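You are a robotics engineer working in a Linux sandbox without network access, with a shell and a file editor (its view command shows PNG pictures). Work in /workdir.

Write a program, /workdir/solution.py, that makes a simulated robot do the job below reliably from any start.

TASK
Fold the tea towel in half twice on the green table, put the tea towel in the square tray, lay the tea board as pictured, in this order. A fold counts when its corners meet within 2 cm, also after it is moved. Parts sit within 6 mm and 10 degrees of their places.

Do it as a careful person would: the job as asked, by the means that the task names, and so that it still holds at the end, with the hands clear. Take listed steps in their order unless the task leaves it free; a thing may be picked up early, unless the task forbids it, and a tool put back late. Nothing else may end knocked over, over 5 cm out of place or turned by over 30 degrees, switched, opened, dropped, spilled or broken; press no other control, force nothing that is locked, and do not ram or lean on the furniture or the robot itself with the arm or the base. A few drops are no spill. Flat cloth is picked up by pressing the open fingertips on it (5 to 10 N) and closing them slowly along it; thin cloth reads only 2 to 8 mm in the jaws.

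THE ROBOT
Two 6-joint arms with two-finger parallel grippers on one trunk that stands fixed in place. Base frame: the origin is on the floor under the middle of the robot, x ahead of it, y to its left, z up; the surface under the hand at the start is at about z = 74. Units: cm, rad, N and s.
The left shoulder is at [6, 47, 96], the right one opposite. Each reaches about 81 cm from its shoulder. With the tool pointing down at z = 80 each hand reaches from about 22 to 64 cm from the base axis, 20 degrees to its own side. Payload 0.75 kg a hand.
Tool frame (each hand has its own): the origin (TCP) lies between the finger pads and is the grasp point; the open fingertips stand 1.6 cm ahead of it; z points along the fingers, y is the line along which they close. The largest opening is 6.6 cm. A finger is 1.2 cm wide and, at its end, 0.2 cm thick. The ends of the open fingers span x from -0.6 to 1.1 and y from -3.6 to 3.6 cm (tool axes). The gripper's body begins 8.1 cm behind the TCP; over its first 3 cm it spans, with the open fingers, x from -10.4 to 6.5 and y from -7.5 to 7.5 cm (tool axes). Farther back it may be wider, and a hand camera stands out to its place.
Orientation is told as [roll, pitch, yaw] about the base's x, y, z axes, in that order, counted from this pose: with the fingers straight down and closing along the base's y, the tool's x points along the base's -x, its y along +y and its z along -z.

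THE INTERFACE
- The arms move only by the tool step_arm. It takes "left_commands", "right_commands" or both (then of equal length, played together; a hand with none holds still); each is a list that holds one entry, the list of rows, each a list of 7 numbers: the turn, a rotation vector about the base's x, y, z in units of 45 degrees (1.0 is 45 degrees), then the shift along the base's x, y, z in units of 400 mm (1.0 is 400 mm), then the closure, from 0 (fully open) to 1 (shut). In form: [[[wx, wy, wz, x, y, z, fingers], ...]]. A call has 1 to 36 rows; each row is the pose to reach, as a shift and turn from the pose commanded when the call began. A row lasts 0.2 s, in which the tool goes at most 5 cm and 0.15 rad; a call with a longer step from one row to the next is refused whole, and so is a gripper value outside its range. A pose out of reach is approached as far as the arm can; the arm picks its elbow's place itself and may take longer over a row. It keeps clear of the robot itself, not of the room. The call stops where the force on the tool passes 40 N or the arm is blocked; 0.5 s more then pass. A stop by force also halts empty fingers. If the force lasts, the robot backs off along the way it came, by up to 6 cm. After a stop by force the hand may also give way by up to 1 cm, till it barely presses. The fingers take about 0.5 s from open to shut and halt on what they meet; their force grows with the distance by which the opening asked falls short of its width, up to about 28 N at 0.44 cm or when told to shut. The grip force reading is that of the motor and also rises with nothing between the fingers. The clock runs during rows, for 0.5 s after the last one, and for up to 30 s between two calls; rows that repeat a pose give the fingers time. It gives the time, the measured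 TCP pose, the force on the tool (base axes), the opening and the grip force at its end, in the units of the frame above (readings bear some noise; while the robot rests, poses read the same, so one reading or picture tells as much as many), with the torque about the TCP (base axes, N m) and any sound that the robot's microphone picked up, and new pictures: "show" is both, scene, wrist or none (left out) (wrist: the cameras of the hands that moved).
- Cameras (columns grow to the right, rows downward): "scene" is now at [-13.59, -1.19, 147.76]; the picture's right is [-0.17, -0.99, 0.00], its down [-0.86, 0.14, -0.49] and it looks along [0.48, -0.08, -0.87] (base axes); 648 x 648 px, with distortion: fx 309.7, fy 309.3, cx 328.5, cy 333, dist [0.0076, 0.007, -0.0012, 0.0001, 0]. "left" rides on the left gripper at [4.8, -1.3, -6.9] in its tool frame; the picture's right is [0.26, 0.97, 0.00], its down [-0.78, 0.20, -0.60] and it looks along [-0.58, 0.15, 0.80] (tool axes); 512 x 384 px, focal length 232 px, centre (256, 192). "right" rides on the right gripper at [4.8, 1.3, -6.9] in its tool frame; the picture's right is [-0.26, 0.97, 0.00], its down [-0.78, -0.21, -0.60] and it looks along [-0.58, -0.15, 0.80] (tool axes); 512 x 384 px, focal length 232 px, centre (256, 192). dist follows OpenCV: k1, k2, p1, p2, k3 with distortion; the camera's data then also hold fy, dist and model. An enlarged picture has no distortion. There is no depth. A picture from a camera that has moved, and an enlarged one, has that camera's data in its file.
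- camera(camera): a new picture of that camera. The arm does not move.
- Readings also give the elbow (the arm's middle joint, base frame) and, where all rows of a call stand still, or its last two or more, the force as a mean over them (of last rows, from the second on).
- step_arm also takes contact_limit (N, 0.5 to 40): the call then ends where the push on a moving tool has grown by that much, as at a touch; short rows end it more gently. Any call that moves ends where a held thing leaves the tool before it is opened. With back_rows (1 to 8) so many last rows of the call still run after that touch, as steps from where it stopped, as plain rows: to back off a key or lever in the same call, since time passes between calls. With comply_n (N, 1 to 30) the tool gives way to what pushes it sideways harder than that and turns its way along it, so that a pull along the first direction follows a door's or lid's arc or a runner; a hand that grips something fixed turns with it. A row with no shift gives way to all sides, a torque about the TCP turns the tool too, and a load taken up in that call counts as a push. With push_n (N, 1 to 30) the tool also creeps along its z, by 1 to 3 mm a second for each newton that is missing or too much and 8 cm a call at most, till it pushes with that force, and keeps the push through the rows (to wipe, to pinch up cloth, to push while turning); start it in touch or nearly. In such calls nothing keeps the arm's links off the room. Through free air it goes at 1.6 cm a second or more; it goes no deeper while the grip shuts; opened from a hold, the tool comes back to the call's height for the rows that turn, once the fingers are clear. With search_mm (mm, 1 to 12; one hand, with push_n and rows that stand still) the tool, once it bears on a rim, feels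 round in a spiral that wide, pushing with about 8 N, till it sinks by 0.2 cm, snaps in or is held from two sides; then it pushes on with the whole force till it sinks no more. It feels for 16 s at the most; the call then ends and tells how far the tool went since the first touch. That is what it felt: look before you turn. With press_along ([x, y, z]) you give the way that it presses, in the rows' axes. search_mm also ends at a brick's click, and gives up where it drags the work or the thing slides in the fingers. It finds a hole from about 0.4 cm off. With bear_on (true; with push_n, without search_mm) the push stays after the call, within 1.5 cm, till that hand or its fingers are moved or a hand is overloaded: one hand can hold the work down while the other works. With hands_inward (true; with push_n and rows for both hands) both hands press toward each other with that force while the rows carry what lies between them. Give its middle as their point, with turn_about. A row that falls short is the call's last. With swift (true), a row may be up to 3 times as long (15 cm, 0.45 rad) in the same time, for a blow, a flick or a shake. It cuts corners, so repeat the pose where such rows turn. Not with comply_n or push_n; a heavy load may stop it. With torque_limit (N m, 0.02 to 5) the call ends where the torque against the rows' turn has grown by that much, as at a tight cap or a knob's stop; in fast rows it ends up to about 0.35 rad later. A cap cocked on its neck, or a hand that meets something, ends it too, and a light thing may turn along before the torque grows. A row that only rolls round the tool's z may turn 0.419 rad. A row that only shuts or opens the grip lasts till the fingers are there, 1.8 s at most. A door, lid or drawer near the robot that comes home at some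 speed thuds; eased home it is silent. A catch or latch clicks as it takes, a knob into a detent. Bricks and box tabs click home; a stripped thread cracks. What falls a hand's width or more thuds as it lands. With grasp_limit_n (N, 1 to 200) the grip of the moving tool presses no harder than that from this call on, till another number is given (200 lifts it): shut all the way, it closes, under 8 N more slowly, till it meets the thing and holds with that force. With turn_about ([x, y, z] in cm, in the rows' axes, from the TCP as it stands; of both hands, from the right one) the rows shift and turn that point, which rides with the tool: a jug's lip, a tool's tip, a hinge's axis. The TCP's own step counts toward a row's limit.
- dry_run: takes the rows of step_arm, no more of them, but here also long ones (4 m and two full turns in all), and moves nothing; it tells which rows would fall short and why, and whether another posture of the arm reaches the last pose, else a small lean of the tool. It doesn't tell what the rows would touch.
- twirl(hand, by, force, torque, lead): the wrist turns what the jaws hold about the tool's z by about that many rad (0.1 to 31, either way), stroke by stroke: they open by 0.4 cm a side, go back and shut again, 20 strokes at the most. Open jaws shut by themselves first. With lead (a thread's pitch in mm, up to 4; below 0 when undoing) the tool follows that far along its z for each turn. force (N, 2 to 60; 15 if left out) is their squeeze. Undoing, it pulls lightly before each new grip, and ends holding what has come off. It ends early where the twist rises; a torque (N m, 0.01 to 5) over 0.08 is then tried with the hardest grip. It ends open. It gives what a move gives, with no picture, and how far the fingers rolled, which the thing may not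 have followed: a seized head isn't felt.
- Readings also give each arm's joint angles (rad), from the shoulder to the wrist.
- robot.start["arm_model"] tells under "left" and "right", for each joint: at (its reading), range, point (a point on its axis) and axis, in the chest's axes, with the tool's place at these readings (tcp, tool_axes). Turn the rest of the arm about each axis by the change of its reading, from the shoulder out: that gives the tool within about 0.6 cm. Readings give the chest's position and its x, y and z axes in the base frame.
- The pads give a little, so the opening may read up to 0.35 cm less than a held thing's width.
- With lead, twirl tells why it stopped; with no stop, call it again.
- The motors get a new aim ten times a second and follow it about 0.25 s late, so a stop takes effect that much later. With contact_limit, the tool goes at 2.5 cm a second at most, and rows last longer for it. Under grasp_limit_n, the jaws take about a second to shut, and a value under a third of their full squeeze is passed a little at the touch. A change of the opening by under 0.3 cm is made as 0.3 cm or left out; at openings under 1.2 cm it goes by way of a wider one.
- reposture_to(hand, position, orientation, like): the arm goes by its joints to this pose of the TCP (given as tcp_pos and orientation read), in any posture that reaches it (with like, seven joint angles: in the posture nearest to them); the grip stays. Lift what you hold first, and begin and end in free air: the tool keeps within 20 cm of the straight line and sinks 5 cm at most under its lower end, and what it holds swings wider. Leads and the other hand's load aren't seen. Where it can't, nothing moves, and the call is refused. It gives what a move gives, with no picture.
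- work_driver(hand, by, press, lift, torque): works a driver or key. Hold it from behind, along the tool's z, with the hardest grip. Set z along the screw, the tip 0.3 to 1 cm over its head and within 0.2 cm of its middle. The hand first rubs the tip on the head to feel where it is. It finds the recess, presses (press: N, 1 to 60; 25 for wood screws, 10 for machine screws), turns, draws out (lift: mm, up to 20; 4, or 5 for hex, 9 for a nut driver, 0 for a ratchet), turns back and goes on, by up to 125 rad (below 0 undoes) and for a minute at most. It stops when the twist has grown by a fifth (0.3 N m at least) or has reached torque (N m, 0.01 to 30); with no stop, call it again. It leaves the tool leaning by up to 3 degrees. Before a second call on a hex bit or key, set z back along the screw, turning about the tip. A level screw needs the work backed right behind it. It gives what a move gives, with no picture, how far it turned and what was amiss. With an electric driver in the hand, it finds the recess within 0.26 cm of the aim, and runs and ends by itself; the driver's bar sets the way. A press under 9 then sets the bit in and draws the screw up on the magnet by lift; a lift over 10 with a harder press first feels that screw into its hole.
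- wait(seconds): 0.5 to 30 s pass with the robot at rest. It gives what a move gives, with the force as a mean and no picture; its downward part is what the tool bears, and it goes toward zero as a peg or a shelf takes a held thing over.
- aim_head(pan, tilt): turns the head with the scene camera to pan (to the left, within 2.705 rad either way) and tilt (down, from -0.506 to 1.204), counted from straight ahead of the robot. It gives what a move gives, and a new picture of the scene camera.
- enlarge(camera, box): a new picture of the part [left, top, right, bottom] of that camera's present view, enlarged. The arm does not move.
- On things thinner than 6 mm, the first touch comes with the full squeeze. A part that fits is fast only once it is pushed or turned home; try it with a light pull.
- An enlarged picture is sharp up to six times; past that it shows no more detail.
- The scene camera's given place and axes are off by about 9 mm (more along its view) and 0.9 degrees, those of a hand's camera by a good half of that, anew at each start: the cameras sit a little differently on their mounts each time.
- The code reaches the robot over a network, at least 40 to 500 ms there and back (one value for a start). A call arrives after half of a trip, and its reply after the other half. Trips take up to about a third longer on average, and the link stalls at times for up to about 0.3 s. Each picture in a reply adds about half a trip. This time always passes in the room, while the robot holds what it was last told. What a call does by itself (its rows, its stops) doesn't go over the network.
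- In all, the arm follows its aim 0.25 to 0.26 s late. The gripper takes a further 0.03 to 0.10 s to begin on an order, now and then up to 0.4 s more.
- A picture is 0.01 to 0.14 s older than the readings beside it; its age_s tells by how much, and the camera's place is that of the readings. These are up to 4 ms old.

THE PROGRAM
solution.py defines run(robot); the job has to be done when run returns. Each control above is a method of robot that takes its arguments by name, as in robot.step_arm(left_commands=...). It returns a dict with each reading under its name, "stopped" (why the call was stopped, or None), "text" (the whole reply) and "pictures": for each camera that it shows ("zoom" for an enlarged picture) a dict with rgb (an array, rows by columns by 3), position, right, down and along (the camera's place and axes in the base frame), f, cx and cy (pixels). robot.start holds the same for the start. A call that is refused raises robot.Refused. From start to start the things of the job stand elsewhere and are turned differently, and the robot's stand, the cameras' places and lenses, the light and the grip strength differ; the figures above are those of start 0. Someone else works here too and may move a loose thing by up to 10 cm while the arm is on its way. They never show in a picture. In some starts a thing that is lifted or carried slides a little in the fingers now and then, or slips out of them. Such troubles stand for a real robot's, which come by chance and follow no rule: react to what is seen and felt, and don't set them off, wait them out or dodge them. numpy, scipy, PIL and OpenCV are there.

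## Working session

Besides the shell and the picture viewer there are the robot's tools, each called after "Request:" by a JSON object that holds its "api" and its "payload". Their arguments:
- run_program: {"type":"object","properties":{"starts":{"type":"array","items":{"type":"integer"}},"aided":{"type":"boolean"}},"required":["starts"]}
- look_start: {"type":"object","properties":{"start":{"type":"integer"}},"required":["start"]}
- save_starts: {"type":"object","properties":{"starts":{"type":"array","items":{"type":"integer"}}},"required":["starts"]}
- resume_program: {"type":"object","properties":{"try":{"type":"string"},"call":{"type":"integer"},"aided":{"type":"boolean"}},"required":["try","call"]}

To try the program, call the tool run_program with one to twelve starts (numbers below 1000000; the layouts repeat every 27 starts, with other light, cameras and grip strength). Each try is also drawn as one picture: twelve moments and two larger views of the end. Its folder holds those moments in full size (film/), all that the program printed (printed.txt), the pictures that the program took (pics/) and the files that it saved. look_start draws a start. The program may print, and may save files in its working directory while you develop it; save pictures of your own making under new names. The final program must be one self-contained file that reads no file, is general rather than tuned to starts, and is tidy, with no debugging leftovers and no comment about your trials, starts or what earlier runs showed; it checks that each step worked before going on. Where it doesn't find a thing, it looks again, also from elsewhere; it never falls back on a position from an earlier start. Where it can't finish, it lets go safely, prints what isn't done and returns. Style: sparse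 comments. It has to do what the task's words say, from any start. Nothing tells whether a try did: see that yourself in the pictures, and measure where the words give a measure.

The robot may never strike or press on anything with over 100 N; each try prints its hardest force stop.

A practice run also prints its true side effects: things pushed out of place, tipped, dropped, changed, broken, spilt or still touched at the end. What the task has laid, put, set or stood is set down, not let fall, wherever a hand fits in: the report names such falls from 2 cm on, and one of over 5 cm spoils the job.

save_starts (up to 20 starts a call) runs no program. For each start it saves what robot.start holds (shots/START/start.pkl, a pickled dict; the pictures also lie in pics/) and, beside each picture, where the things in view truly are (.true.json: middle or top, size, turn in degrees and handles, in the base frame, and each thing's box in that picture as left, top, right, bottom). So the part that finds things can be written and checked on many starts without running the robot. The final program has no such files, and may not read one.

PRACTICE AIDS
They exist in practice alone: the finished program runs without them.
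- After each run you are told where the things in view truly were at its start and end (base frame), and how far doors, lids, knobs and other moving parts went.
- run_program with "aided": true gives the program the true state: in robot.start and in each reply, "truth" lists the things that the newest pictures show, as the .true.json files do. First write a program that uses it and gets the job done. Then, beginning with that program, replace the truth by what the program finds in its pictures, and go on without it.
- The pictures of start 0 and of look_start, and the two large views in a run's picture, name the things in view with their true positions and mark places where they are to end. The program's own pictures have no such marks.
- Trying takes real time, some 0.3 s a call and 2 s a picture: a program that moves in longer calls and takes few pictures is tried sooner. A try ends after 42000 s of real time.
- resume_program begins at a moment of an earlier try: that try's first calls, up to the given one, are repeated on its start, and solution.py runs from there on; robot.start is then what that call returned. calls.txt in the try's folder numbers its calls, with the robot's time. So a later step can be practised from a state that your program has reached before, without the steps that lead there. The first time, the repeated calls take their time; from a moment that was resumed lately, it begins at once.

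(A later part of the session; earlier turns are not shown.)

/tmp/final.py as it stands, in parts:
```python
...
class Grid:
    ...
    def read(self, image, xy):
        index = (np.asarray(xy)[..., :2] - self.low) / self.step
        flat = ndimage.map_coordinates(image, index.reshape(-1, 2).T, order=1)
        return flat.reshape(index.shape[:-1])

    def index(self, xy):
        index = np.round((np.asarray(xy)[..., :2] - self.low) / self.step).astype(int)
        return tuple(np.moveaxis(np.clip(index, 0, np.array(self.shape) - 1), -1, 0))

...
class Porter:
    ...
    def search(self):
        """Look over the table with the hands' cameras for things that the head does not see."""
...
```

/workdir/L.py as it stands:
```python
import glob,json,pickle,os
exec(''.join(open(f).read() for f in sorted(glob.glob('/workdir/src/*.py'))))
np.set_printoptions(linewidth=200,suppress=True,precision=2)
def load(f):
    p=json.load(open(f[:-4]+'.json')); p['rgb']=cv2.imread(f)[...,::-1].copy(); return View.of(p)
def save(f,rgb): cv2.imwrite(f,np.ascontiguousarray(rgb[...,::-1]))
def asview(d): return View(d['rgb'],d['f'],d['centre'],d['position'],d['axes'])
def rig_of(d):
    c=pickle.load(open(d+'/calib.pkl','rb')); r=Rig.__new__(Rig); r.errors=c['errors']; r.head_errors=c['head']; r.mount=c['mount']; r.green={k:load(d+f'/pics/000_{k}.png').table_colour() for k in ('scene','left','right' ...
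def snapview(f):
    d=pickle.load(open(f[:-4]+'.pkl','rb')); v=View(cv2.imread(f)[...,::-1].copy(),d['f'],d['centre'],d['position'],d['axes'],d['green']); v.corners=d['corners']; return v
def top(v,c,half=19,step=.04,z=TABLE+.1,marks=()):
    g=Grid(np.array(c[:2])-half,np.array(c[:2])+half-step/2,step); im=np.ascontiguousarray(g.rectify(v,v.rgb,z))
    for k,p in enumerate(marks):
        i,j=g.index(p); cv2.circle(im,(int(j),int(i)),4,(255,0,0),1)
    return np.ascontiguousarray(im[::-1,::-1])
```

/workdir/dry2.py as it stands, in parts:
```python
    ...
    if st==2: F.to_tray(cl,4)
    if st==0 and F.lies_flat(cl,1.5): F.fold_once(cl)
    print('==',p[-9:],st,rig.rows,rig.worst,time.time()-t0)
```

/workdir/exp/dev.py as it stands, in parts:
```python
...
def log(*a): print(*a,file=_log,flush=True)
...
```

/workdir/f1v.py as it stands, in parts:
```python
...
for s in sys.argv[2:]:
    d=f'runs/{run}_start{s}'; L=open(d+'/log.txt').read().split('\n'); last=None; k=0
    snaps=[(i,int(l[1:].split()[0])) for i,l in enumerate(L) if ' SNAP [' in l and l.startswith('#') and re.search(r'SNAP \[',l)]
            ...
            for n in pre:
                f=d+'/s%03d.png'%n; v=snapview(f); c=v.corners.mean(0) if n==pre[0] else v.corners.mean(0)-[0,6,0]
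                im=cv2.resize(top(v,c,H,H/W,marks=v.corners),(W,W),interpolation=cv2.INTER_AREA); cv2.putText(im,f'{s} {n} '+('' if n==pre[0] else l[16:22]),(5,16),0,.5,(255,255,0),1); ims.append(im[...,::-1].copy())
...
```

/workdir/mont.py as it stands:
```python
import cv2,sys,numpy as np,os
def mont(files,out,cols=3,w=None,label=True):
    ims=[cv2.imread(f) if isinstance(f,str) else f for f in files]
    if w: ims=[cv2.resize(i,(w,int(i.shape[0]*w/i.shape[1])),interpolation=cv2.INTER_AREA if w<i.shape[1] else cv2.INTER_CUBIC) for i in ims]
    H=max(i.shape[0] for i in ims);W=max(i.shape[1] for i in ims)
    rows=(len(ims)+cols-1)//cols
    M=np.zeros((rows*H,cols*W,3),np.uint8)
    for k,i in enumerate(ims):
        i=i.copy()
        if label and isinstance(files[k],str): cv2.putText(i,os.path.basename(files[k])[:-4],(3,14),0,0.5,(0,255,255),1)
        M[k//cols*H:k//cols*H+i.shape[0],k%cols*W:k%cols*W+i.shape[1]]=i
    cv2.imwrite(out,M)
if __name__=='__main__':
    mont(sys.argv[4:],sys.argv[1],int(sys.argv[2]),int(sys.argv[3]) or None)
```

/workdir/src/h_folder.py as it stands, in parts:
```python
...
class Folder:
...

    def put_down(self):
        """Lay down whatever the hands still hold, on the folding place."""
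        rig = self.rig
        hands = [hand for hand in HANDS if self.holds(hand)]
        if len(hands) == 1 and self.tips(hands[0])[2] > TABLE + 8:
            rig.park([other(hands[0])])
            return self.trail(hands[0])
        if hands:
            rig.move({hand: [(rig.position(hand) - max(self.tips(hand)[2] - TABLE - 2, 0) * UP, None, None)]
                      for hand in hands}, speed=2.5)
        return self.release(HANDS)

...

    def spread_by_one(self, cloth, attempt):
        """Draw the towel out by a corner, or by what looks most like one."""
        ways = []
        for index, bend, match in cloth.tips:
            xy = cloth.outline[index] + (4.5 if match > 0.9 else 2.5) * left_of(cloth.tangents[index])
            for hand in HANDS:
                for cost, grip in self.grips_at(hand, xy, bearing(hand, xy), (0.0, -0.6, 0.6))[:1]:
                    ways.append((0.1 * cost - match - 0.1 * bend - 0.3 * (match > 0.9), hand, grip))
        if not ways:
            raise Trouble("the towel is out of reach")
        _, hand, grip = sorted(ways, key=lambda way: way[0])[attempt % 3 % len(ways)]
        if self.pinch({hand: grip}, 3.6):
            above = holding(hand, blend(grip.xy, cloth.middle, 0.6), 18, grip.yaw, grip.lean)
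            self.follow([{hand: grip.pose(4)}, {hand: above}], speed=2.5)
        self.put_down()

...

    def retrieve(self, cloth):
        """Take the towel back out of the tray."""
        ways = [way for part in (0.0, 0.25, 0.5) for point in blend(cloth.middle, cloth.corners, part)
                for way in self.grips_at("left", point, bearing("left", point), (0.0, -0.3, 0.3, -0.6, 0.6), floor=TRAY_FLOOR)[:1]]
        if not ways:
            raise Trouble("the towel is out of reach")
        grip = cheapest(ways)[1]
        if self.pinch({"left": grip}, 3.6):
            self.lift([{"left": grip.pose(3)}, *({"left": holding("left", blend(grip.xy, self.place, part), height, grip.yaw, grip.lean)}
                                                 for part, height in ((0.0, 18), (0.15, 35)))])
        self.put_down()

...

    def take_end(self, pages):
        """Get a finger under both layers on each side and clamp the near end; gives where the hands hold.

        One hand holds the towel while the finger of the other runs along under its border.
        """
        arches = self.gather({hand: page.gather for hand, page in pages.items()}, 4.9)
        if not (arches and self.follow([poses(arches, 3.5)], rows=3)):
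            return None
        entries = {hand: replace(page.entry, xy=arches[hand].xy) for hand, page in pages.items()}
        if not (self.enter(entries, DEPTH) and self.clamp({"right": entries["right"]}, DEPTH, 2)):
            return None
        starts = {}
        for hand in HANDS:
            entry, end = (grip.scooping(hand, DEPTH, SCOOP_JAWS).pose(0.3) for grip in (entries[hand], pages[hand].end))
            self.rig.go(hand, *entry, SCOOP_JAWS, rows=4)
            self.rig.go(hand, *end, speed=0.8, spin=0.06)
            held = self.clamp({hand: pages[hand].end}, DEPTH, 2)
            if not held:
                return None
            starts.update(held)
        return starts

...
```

View /workdir/pics/a.png

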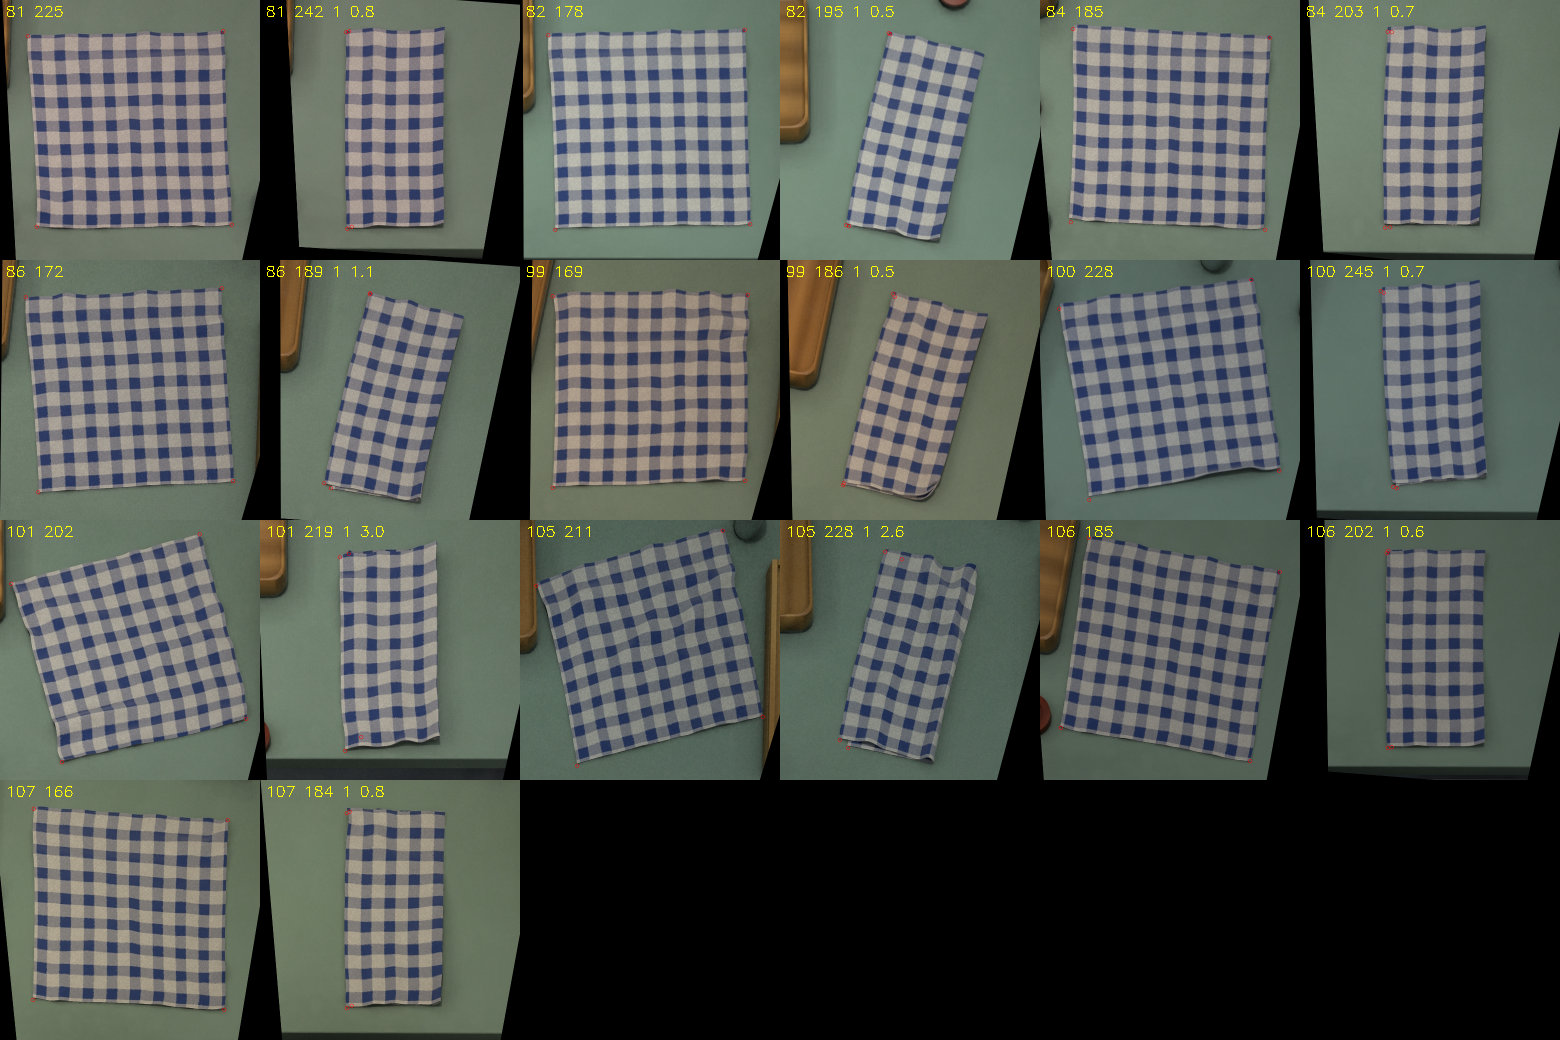

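```bash
cd /workdir; for s in 54 59 61 71 73 74 76 78; do echo "== $s"; grep -E '@ (rise|in|took|land)|jaws \[[0-9.]+\]|>>> fold|@ stage' runs/083_start$s/log.txt | grep -v SNAP | awk '/>>> tray|fold1/{n++} n<2' | sed -E 's/corners.*//; s/tips //; s/ +/ /g' | cut -c1-165 | head -${N:-13}; done
```

```text
== 54
 @ stage 1 A(26.8,4.5,z0.1) T(26.5,4.4,z0.2) U(55.1,4.1,z0.3) B(55.6,4.2,z0.1) [-0.3 14.4 0.1 14.7] 0.4 0.4 ev 0.77 
>>> fold1 stage 1 0.5 T-A [-0.3 -0.1] U-B [-0.5 -0.1]
 @ rise jaws 4.77 4.82 [41. 2.3 3.5] [40.7 -7.9 3.5] A(27.6,4.5,z0.1) T(27.4,4.4,z0.1) U(55.1,3.8,z0.3) B(55.6,3.9,z0.1)
 @ in jaws 3.87 3.92 [40.7 0.7 1.7] [40.9 -6.2 1.6] A(27.8,4.6,z0.1) T(27.5,4.4,z0.1) U(54.9,4.0,z0.3) B(55.4,4.0,z0.1)
 jaws [0.68]
 @ took jaws 3.87 0.68 [40.7 0.7 1.7] [40.8 -7.4 0.5] A(27.9,4.6,z0.1) T(27.7,4.2,z0.2) U(54.9,4.0,z0.3) B(55.3,4.0,z0.1)
 jaws [0.29]
 @ took jaws 0.29 0.66 [29.2 2.5 0.4] [40.8 -7.4 0.5] A(27.3,3.7,z1.1) T(27.4,3.5,z1.2) U(55.1,3.9,z0.3) B(55.5,3.9,z0.1)
 jaws [0.29]
 @ took jaws 0.29 0.29 [29.2 2.5 0.4] [29.2 -7.6 0.5] A(27.3,3.7,z1.1) T(27.4,3.5,z1.2) U(55.1,3.9,z0.3) B(55.6,3.9,z0.1)
 @ land jaws 0.26 0.33 [52.6 3. 1.7] [52.4 -7.6 1.7] A(54.4,3.0,z3.3) T(53.9,3.4,z3.1) U(55.2,3.9,z0.3) B(55.6,3.9,z0.1)
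 @ stage 2 A(54.7,4.3,z0.8) T(55.2,3.7,z0.6) U(55.2,3.8,z0.3) B(55.7,3.9,z0.1) [-0. -0. 0.3 -0.2] 1.1 0.3 ev 0.56 
>>> fold2 stage 2 1.3 A(-0.5,0.4,z0.8) T(0.0,-0.2,z0.6) U(0.0,-0.1,z0.3) B(0.5,-0.0,z0.1) top 1.6
== 59
 @ stage 1 A(36.0,-1.8,z0.1) T(37.2,-1.0,z0.1) U(61.7,-15.3,z0.2) B(61.3,-15.2,z0.1) [-0.7 14.4 0.1 15.2] 0.8 1.3 ev 0.14 
>>> fold1 stage 1 1.4 T-A [1.2 0.8] U-B [ 0.4 -0.1]
 @ stage 1 A(26.3,-3.7,z0.1) T(27.1,-2.5,z0.1) U(54.8,-4.7,z0.2) B(54.5,-4.8,z0.1) [-0.3 13.4 0.4 14.8] 0.7 1.0 ev 0.26 
>>> fold2 stage 1 1.4 T-A [0.8 1.2] U-B [0.3 0.1]
 @ rise jaws 5.02 4.96 [40.4 -5.6 3.2] [ 39.6 -14.9 4. ] A(26.8,-4.3,z0.1) T(27.6,-3.1,z0.1) U(54.1,-3.9,z0.1) B(53.7,-4.0,z0.1)
 @ in jaws 3.83 3.77 [39.9 -7.1 1.5] [ 39.6 -13.7 1.6] A(26.7,-4.3,z0.1) T(27.7,-3.1,z0.1) U(53.6,-3.7,z0.1) B(53.1,-3.8,z0.1)
 jaws [0.31]
 @ took jaws 3.83 0.31 [39.8 -7.3 1.5] [ 39.6 -15. 0.7] A(26.8,-4.6,z0.1) T(27.6,-4.0,z0.2) U(53.5,-3.9,z0.1) B(53.0,-3.9,z0.1)
 jaws [0.19]
 @ took jaws 0.19 0.31 [28.4 -4.6 0.6] [ 39.6 -15. 0.7] A(26.9,-4.4,z0.0) T(27.3,-4.1,z0.4) U(53.5,-3.9,z0.1) B(53.0,-3.9,z0.1)
 jaws [0.42]
 @ took jaws 0.19 0.42 [28.3 -4.5 0.5] [ 28.3 -14. 0.5] A(27.0,-4.3,z0.0) T(27.3,-4.0,z0.4) U(53.6,-4.1,z0.1) B(53.1,-4.1,z0.1)
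 @ land jaws 0.17 0.27 [51.5 -5.6 1.8] [ 50.2 -15.6 1.6] A(52.3,-6.0,z2.7) T(52.6,-5.8,z2.1) U(53.6,-4.0,z0.1) B(53.1,-4.0,z0.1)
== 61
 @ stage 1 A(26.7,6.1,z0.1) T(26.4,6.4,z0.2) U(54.8,6.0,z0.2) B(55.3,5.6,z0.1) [ 0.1 14.3 -0. 14.6] 0.3 0.5 ev 0.77 
>>> fold1 stage 1 0.6 T-A [-0.3 0.3] U-B [-0.5 0.4]
 @ rise jaws 5.0 4.96 [40.6 3.9 3.7] [40.5 -5.8 3.4] A(27.6,6.3,z0.1) T(27.4,6.5,z0.2) U(54.7,5.9,z0.2) B(55.1,5.5,z0.1)
 @ in jaws 3.81 3.76 [40. 2.4 1.5] [40.3 -4.4 1.7] A(27.7,6.3,z0.1) T(27.6,6.6,z0.3) U(54.5,5.9,z0.2) B(54.9,5.7,z0.1)
 jaws [0.22]
 @ took jaws 3.81 0.22 [40. 2.4 1.5] [40.2 -5. 1.1] A(27.7,6.3,z0.1) T(27.7,6.3,z0.2) U(54.5,5.8,z0.2) B(54.8,5.6,z0.1)
 jaws [0.22]
 @ took jaws 0.22 0.22 [28.7 4.5 0.4] [40.2 -5.1 1.1] A(26.9,5.5,z1.1) T(27.1,5.5,z1.2) U(54.8,5.8,z0.2) B(55.1,5.6,z0.1)
 jaws [0.24]
 @ took jaws 0.22 0.24 [28.7 4.6 0.3] [28.7 -5.1 1.1] A(26.8,5.6,z0.9) T(27.0,5.6,z1.1) U(54.8,5.7,z0.2) B(55.2,5.6,z0.1)
 @ land jaws 0.22 0.23 [51.8 5. 1.7] [51.5 -5.3 1.6] A(54.2,4.6,z3.3) T(53.6,5.2,z3.2) U(55.3,5.7,z0.2) B(55.6,5.5,z0.1)
 @ stage 2 A(54.3,6.5,z0.9) T(54.4,6.5,z0.5) U(55.4,5.7,z0.2) B(55.7,5.5,z0.1) [ 0. 0.2 1. -0.3] 0.6 0.9 ev 0.43 
>>> fold2 stage 2 1.9 A(-0.6,0.5,z0.9) T(-0.5,0.5,z0.5) U(0.5,-0.3,z0.2) B(0.8,-0.5,z0.1) top 1.9
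== 71
 @ stage 1 A(27.5,0.9,z0.1) T(27.1,1.8,z0.5) U(55.6,2.8,z0.1) B(56.2,2.0,z0.1) [-0.6 13.8 0.3 14.9] 0.8 1.1 ev 0.48 
>>> fold1 stage 1 1.1 T-A [-0.4 0.9] U-B [-0.6 0.8]
 @ rise jaws 4.75 4.77 [41.6 0.1 3.8] [42.2 -9.3 3.7] A(28.6,1.3,z0.1) T(28.3,2.1,z0.6) U(55.0,2.8,z0.1) B(55.6,2.2,z0.1)
 @ in jaws 3.87 3.87 [41.2 -1.2 1.5] [42. -7.8 1.7] A(28.6,1.3,z0.1) T(28.3,2.1,z0.5) U(54.9,2.9,z0.1) B(55.6,2.3,z0.1)
 jaws [0.29]
 @ took jaws 3.85 0.29 [41.2 -1.3 1.5] [42. -9.4 0.5] A(28.6,1.1,z0.1) T(28.4,1.8,z0.5) U(54.9,2.9,z0.1) B(55.5,2.4,z0.1)
>>> jaws [0.13]
 @ took jaws 0.13 0.32 [29.6 -0.2 0.6] [42. -9.5 0.4] A(28.0,0.6,z0.1) T(27.7,0.6,z0.6) U(54.9,2.9,z0.1) B(55.6,2.3,z0.1)
 @ stage 1 A(27.9,0.7,z0.1) T(27.6,1.0,z0.4) U(54.9,2.9,z0.1) B(55.6,2.3,z0.1) [-0.6 14.1 0.4 13.7] 0.4 0.6 ev 0.59 
>>> fold2 stage 1 0.9 T-A [-0.3 0.3] U-B [-0.7 0.6]
 @ rise jaws 4.8 4.75 [41.5 -0.2 3.5] [ 42.3 -10. 3.9] A(28.8,0.5,z0.1) T(28.3,0.8,z0.5) U(54.4,3.0,z0.1) B(55.1,2.5,z0.1)
 @ in jaws 3.7 3.84 [41. -1.8 1.5] [42.1 -8.7 1.6] A(28.8,0.5,z0.1) T(28.3,0.8,z0.4) U(54.4,3.0,z0.2) B(55.2,2.6,z0.1)
 jaws [0.27]
== 73
 @ stage 1 A(26.7,-1.3,z0.1) T(26.1,-1.2,z0.3) U(54.6,-1.3,z0.4) B(55.4,-1.3,z0.1) [-0.9 13.9 0.4 15.1] 0.7 0.7 ev 0.54 
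>>> fold1 stage 1 0.9 T-A [-0.6 0.1] U-B [-0.8 0. ]
 @ rise jaws 4.8 4.72 [40.9 -3.2 3.4] [ 40.7 -12.7 3.7] A(27.4,-1.2,z0.1) T(26.8,-1.2,z0.3) U(54.3,-1.2,z0.4) B(55.1,-1.2,z0.1)
 @ in jaws 3.9 3.83 [40.5 -4.8 1.6] [ 41. -11.2 1.7] A(27.4,-1.2,z0.1) T(26.9,-1.2,z0.3) U(54.2,-1.2,z0.3) B(54.8,-1.1,z0.1)
 jaws [0.28]
 @ took jaws 3.9 0.28 [40.5 -4.8 1.7] [ 40.5 -11.8 0.8] A(27.3,-1.6,z0.1) T(26.8,-1.6,z0.3) U(54.2,-1.6,z0.3) B(54.8,-1.6,z0.1)
 jaws [0.23]
 @ took jaws 0.23 0.28 [29. -2.8 0.5] [ 40.5 -11.9 0.8] A(26.7,-2.0,z0.7) T(26.3,-2.0,z1.1) U(54.5,-1.7,z0.3) B(55.1,-1.7,z0.1)
 jaws [0.65]
 @ took jaws 0.23 0.65 [29. -2.8 0.5] [ 29.3 -11.5 0.6] A(26.7,-2.0,z0.7) T(26.3,-2.0,z1.1) U(54.5,-1.7,z0.3) B(55.1,-1.7,z0.1)
 @ land jaws 0.23 0.78 [51.7 -2.2 1.7] [ 51.3 -11.3 1.7] A(53.4,-2.3,z3.1) T(53.6,-1.7,z3.2) U(54.6,-1.8,z0.3) B(55.1,-1.7,z0.1)
 @ stage 0 A(53.8,-0.4,z1.0) T(54.9,-1.7,z0.4) U(54.6,-1.8,z0.3) B(55.1,-1.7,z0.1) [-0.3 -0.5 1.5 -0.8] 1.0 1.3 ev -0.02 
>>> fold2 stage 0 2.0 A(-0.8,1.0,z1.0) T(0.3,-0.3,z0.4) U(0.0,-0.4,z0.3) B(0.5,-0.3,z0.1) top 2.5
== 74
 @ stage 1 A(30.4,0.6,z0.1) T(30.8,1.4,z0.1) U(59.5,1.7,z0.2) B(59.2,1.8,z0.1) [-0.4 14.2 0.2 14.9] 0.6 0.9 ev 0.35 
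>>> fold1 stage 1 0.9 T-A [0.4 0.8] U-B [ 0.3 -0.1]
 @ rise jaws 4.79 4.77 [44.8 -0.5 3.6] [ 45.5 -10.2 3.7] A(31.0,0.8,z0.1) T(31.4,1.5,z0.1) U(58.8,1.8,z0.2) B(58.5,1.8,z0.1)
 @ in jaws 3.89 3.86 [44.5 -2.2 1.7] [45.5 -9.1 1.7] A(30.9,0.8,z0.1) T(31.4,1.5,z0.1) U(58.7,1.9,z0.3) B(58.4,1.9,z0.1)
 jaws [0.24]
 @ took jaws 3.89 0.24 [44.5 -2.2 1.9] [44.6 -9.2 0.5] A(31.0,0.8,z0.1) T(31.5,1.5,z0.1) U(58.7,1.8,z0.3) B(58.4,1.8,z0.1)
 jaws [0.2]
 @ took jaws 0.2 0.24 [33. -0.7 0.7] [44.6 -9.3 0.5] A(30.1,0.2,z0.2) T(30.5,0.7,z0.9) U(57.7,2.4,z0.1) B(57.0,2.6,z0.1)
 jaws [0.22]
 @ took jaws 0.2 0.22 [32.9 -0.6 0.5] [33.6 -9.5 0.8] A(30.1,0.3,z0.2) T(30.4,0.8,z0.8) U(57.8,2.4,z0.1) B(57.1,2.6,z0.1)
 @ land jaws 0.18 0.21 [54.8 0.3 1.9] [54.7 -9. 1.7] A(48.8,-10.2,z0.9) T(56.8,0.8,z3.8) U(57.9,2.4,z0.1) B(57.2,2.7,z0.1)
 @ stage 2 A(49.2,-10.2,z0.8) T(57.6,2.2,z0.6) U(57.9,2.4,z0.1) B(57.2,2.7,z0.1) [ 0.3 0. -0.1 0.5] 0.7 1.0 ev 0.01 
>>> fold2 stage 2 15.3 A(-6.3,-9.5,z0.8) T(2.1,2.9,z0.6) U(2.4,3.1,z0.1) B(1.7,3.4,z0.1) top 3.4
== 76
 @ stage 1 A(26.7,-3.0,z0.1) T(27.2,-1.4,z0.2) U(56.0,-0.5,z0.2) B(55.4,-0.7,z0.1) [ 0.2 14.1 -0. 15.3] 0.7 1.0 ev 0.53 
>>> fold1 stage 1 1.7 T-A [0.5 1.6] U-B [0.6 0.2]
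 @ rise jaws 4.78 4.8 [41.1 -2.8 3.1] [ 42. -12.6 3.8] A(27.2,-3.5,z0.1) T(27.7,-1.9,z0.2) U(55.2,-0.0,z0.2) B(54.6,-0.3,z0.1)
 @ in jaws 3.88 3.9 [41. -4.7 1.5] [ 41.7 -11.2 1.6] A(27.0,-3.6,z0.1) T(27.6,-1.9,z0.2) U(55.2,0.1,z0.2) B(54.7,-0.2,z0.1)
 jaws [0.47]
 @ took jaws 3.88 0.47 [41. -4.7 1.5] [ 41.7 -12.3 0.8] A(27.1,-3.9,z0.1) T(27.6,-2.6,z0.2) U(55.2,-0.0,z0.2) B(54.6,-0.4,z0.1)
>>> jaws [0.17]
 @ took jaws 0.17 0.5 [29. -3.6 0.7] [ 41.7 -12.4 0.7] A(27.0,-3.6,z0.0) T(27.5,-2.9,z1.0) U(55.2,-0.1,z0.2) B(54.6,-0.4,z0.1)
 @ stage 1 A(27.0,-3.7,z0.1) T(27.3,-2.6,z0.5) U(55.3,-0.1,z0.2) B(54.7,-0.4,z0.1) [-0.2 13.9 -0.5 14.5] 1.3 1.3 ev 0.09 
>>> fold2 stage 1 1.2 T-A [0.3 1.1] U-B [0.6 0.3]
 @ rise jaws 4.78 4.78 [41. -3.3 2.9] [ 42.2 -13.6 4. ] A(27.7,-3.7,z0.1) T(28.0,-2.7,z0.3) U(54.6,0.6,z0.2) B(54.1,0.2,z0.1)
 @ in jaws 3.88 3.88 [40.8 -5. 1.5] [ 41.7 -12.3 1.7] A(27.6,-3.7,z0.1) T(28.0,-2.8,z0.3) U(54.6,0.6,z0.2) B(54.1,0.2,z0.1)
 jaws [0.32]
== 78
 @ stage 1 A(34.3,-1.1,z0.1) T(33.0,-0.7,z0.3) U(58.9,-13.0,z0.4) B(59.4,-13.9,z0.3) [-1.2 14.4 0.5 15.4] 1.2 0.9 ev 0.31 
>>> fold1 stage 1 1.4 T-A [-1.3 0.4] U-B [-0.5 0.9]
 @ stage 0 A(27.8,-4.1,z0.1) T(26.4,-4.4,z0.3) U(55.0,-5.8,z0.4) B(56.0,-6.7,z0.3) [-1.3 12.3 0.8 15.8] 1.2 1.9 ev -0.39 
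>>> fold2 stage 0 1.4 T-A [-1.4 -0.3] U-B [-1. 0.9]
 @ stage 1 A(34.4,-0.2,z0.3) T(34.8,-2.1,z0.4) U(58.9,-13.2,z1.4) B(59.5,-13.9,z0.1) [-0.3 14.5 -0.2 14.6] 1.0 1.5 ev 0.54 
```

```bash
cd /workdir; cat > spv.py <<'EOF'
# spv.py RUN start[:from[:to]]... : every survey picture with what was done next
from L import *
import sys,re
from mont import mont
run=sys.argv[1]; ims=[]; W=int(os.environ.get('W',195)); H=float(os.environ.get('H',23)); C=int(os.environ.get('C',8))
for a in sys.argv[2:]:
    s,lo,hi=(a.split(':')+['0','9999'])[:3] if a.count(':')!=1 else a.split(':')+['9999']
    d=f'runs/{run}_start{s}'; L=open(d+'/log.txt').read().split('\n')
    snaps=[(i,int(l[1:].split()[0])) for i,l in enumerate(L) if re.match(r'#\d+ t=\S+ rt=\d+ SNAP \[',l)]
    for (i,n),(j,_) in zip(snaps,snaps[1:]+[(len(L),0)]):
        if not int(lo)<=n<=int(hi): continue
        T='\n'.join(L[i:j]); acts=[]
        for key,tag in ((' fetch  -> True','fetch'),(' unpinch ','two'),(' spread_by_one','one'),(' retrieve ','retr'),(' put_down','PUT'),('pinch False','MISS'),(' swivel .*True','swiv'),(' comb .*True','comb'),(' rub .*True','rub'),(' smooth .*True','sm'),(' fold_once','F1'),(' take_end','F2'),(' to_tray','tray')):
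            if re.search(key,T): acts.append(tag)
        if 'slide' in T and not acts: acts.append('slide')
        if 'sm' in acts: acts[acts.index('sm')]='sm'+''.join(re.findall(r"\('(l|r)",T.split('slide')[1].split('\n')[0]))
        f=d+'/s%03d.png'%n; v=snapview(f); c=pickle.load(open(f[:-4]+'.pkl','rb'))['middle']
        im=cv2.resize(top(v,c,H,H/W,marks=v.corners),(W,W),interpolation=cv2.INTER_AREA); cv2.putText(im,f'{s}:{n} %.0f,%.0f'%tuple(c[:2]),(3,13),0,.42,(255,255,0),1); cv2.putText(im,' '.join(acts),(3,W-5),0,.45,(255,255,0),1); ims.append(im[...,::-1].copy())
    if os.environ.get('ROW'):
        while len(ims)%C: ims.append(0*ims[0])
mont(ims,'pics/a.png',C)
EOF
grep -n 'SNAP \[' runs/083_start61/log.txt | awk '{print $1}' | cut -d'#' -f2 | tr '\n' ' '; python3 spv.py 083 61:220 73:290
```

```text
92 105 129 142 155 168 186 227 239 284 290 309 322 345 366 385 410 432 453 474 487 500 513 526 539 552 565 578 591 604 622 628 
```

View /workdir/pics/a.png

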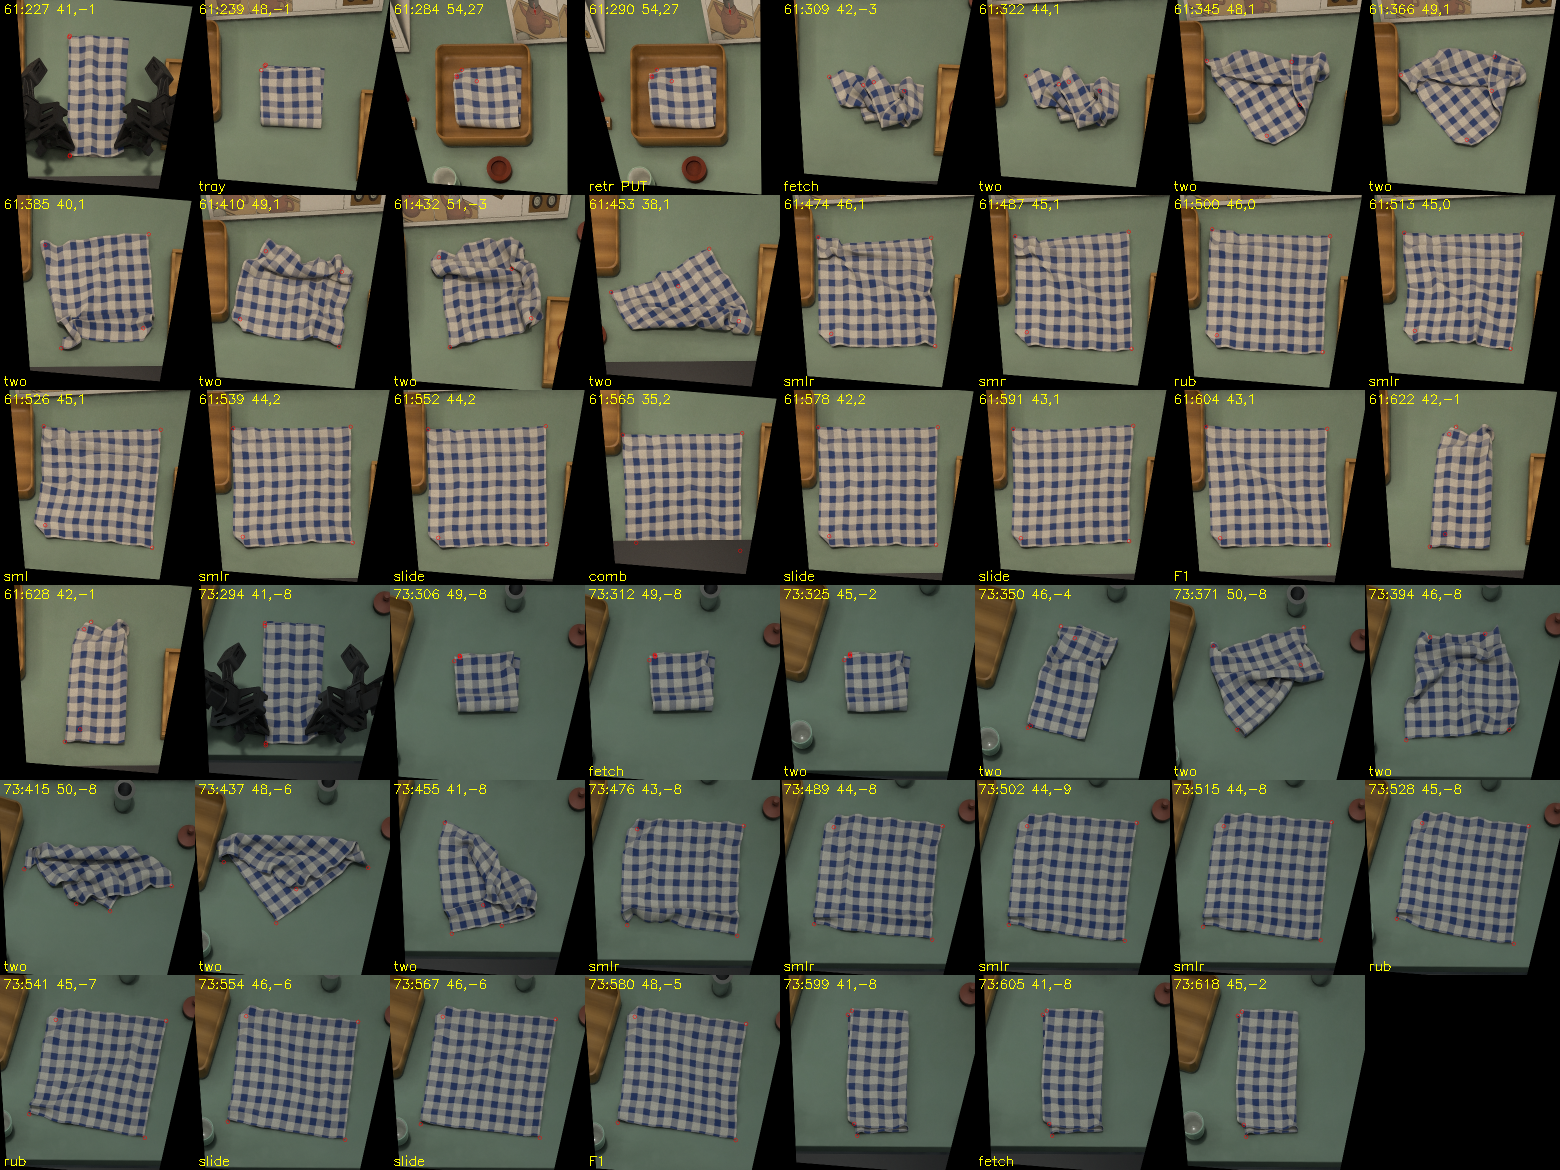

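```bash
cd /workdir; ls runs/083_start54/s5[5-9]* runs/083_start54/s6[0-2]*.png | grep png | tr '\n' ' '; echo; for s in 54 74 61 71 59 73; do echo $s $(grep -B3 '@ stage' runs/083_start$s/log.txt | grep 'SNAP \[' | awk '{print $1}' | tr '\n' ' '); done; grep -E '@ t(in|took|land)|carrying|jaws \[|>>> tray' runs/083_start54/log.txt runs/083_start61/log.txt -h | tail -24 | cut -c1-200
```

```text
runs/083_start54/s555_in.png runs/083_start54/s556_inL.png runs/083_start54/s557_inR.png runs/083_start54/s559_took.png runs/083_start54/s560_tookL.png runs/083_start54/s564_took.png runs/083_start54/s565_tookL.png runs/083_start54/s569_took.png runs/083_start54/s570_tookL.png runs/083_start54/s571.png runs/083_start54/s574_land.png runs/083_start54/s583.png runs/083_start54/s594_toutL.png runs/083_start54/s597_tin.png runs/083_start54/s598_tinL.png runs/083_start54/s601_ttook.png runs/083_start54/s602_ttookL.png runs/083_start54/s606_tland.png runs/083_start54/s615.png runs/083_start54/s621.png 
54 #202 #259 #296 #534 #583 #615
74 #197 #250 #287 #492 #545
61 #186 #239 #284 #622
71 #249 #293 #345 #394 #430 #566
59 #184 #197 #250 #408
73 #253 #306 #599
#213 t=339.3 rt=1492 SNAP inR [[27.7, 6.3, 74.1], [54.9, 5.7, 74.1], [54.5, 5.9, 74.2], [27.6, 6.6, 74.3]] open 0.46 top 76.4 jaws [3.81, 3.76]
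   jaws [0.22]
#215 t=341.9 rt=1511 SNAP took [[27.7, 6.3, 74.1], [54.8, 5.6, 74.1], [54.5, 5.8, 74.2], [27.7, 6.3, 74.2]] open 0.46 top 76.5 jaws [3.81, 0.22]
#216 t=341.9 rt=1513 SNAP tookL [[27.7, 6.3, 74.1], [54.8, 5.6, 74.1], [54.5, 5.8, 74.2], [27.7, 6.2, 74.2]] open 0.46 top 76.5 jaws [3.81, 0.22]
   jaws [0.22]
#220 t=349.3 rt=1578 SNAP took [[26.9, 5.5, 75.1], [55.1, 5.6, 74.1], [54.8, 5.8, 74.2], [27.1, 5.5, 75.2]] open 0.47 top 76.5 jaws [0.22, 0.22]
#221 t=349.3 rt=1580 SNAP tookL [[26.9, 5.5, 75.0], [55.1, 5.6, 74.1], [54.8, 5.8, 74.2], [27.1, 5.5, 75.2]] open 0.47 top 76.5 jaws [0.22, 0.22]
   jaws [0.24]
#225 t=357.1 rt=1655 SNAP took [[26.8, 5.6, 74.9], [55.2, 5.6, 74.1], [54.8, 5.7, 74.2], [27.0, 5.6, 75.1]] open 0.47 top 76.7 jaws [0.22, 0.24]
#226 t=357.1 rt=1657 SNAP tookL [[26.8, 5.6, 74.9], [55.2, 5.6, 74.1], [54.8, 5.7, 74.2], [27.0, 5.6, 75.1]] open 0.47 top 76.7 jaws [0.22, 0.24]
#230 t=365.6 rt=1736 SNAP land [[54.2, 4.6, 77.3], [55.6, 5.5, 74.1], [55.3, 5.7, 74.2], [53.6, 5.2, 77.2]] open 0.26 top 77.8 jaws [0.22, 0.23]
   carrying 0.1 0.65 -1.61 [ 0.06  0.   18.  ]
#258 t=408.9 rt=2023 SNAP toutL [[54.1, 7.2, 74.7], [55.2, 6.5, 74.1], [55.1, 6.4, 74.3], [54.0, 7.3, 74.4]] open 0.24 top 76.6 jaws [3.77, 4.43]
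#263 t=413.5 rt=2115 SNAP toutL [[54.1, 7.2, 74.7], [55.2, 6.5, 74.1], [55.1, 6.4, 74.3], [54.0, 7.3, 74.4]] open 0.24 top 76.6 jaws [3.77, 4.43]
#266 t=416.6 rt=2186 SNAP tin [[54.3, 6.5, 76.5], [54.0, 6.4, 74.1], [54.8, 6.4, 74.8], [54.0, 6.8, 76.2]] open 0.23 top 78.1 jaws [3.8, 4.43]
   @ tin jaws 3.8 tips [49.6  2.7  1.3] A(54.3,6.5,z2.5) T(54.0,6.8,z2.2) U(54.8,6.4,z0.8) B(54.0,6.4,z0.1)
#267 t=416.6 rt=2190 SNAP tinL [[54.3, 6.5, 76.5], [54.0, 6.4, 74.1], [54.8, 6.4, 74.8], [54.0, 6.8, 76.2]] open 0.23 top 78.1 jaws [3.8, 4.43]
   jaws [0.51]
#270 t=421.2 rt=2263 SNAP ttook [[55.2, 6.5, 77.9], [54.8, 6.0, 74.1], [56.3, 6.2, 75.5], [54.6, 6.8, 77.7]] open 0.25 top 78.2 jaws [0.51, 4.7]
   @ ttook jaws 0.51 tips [50.2  4.   0.5] A(55.2,6.5,z3.9) T(54.6,6.8,z3.7) U(56.3,6.2,z1.5) B(54.8,6.0,z0.1)
#271 t=421.2 rt=2265 SNAP ttookL [[55.2, 6.5, 77.9], [54.8, 6.0, 74.1], [56.3, 6.2, 75.5], [54.6, 6.8, 77.7]] open 0.25 top 78.2 jaws [0.51, 4.7]
#275 t=434.7 rt=2559 SNAP tland [[58.9, 32.4, 79.2], [56.9, 28.8, 74.6], [59.9, 32.3, 77.2], [58.3, 32.6, 79.1]] open 0.25 top 79.6 jaws [0.44, 6.43]
   @ tland jaws 0.44 tips [53.9 29.6  1.9] A(58.9,32.4,z5.2) T(58.3,32.6,z5.1) U(59.9,32.3,z3.2) B(56.9,28.8,z0.6)
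>>> tray stage 0 4.9 A(0.2,1.5,z1.0) T(-0.2,1.5,z0.6) U(1.5,0.2,z0.6) B(-1.5,-3.1,z0.6) top 2.7
```

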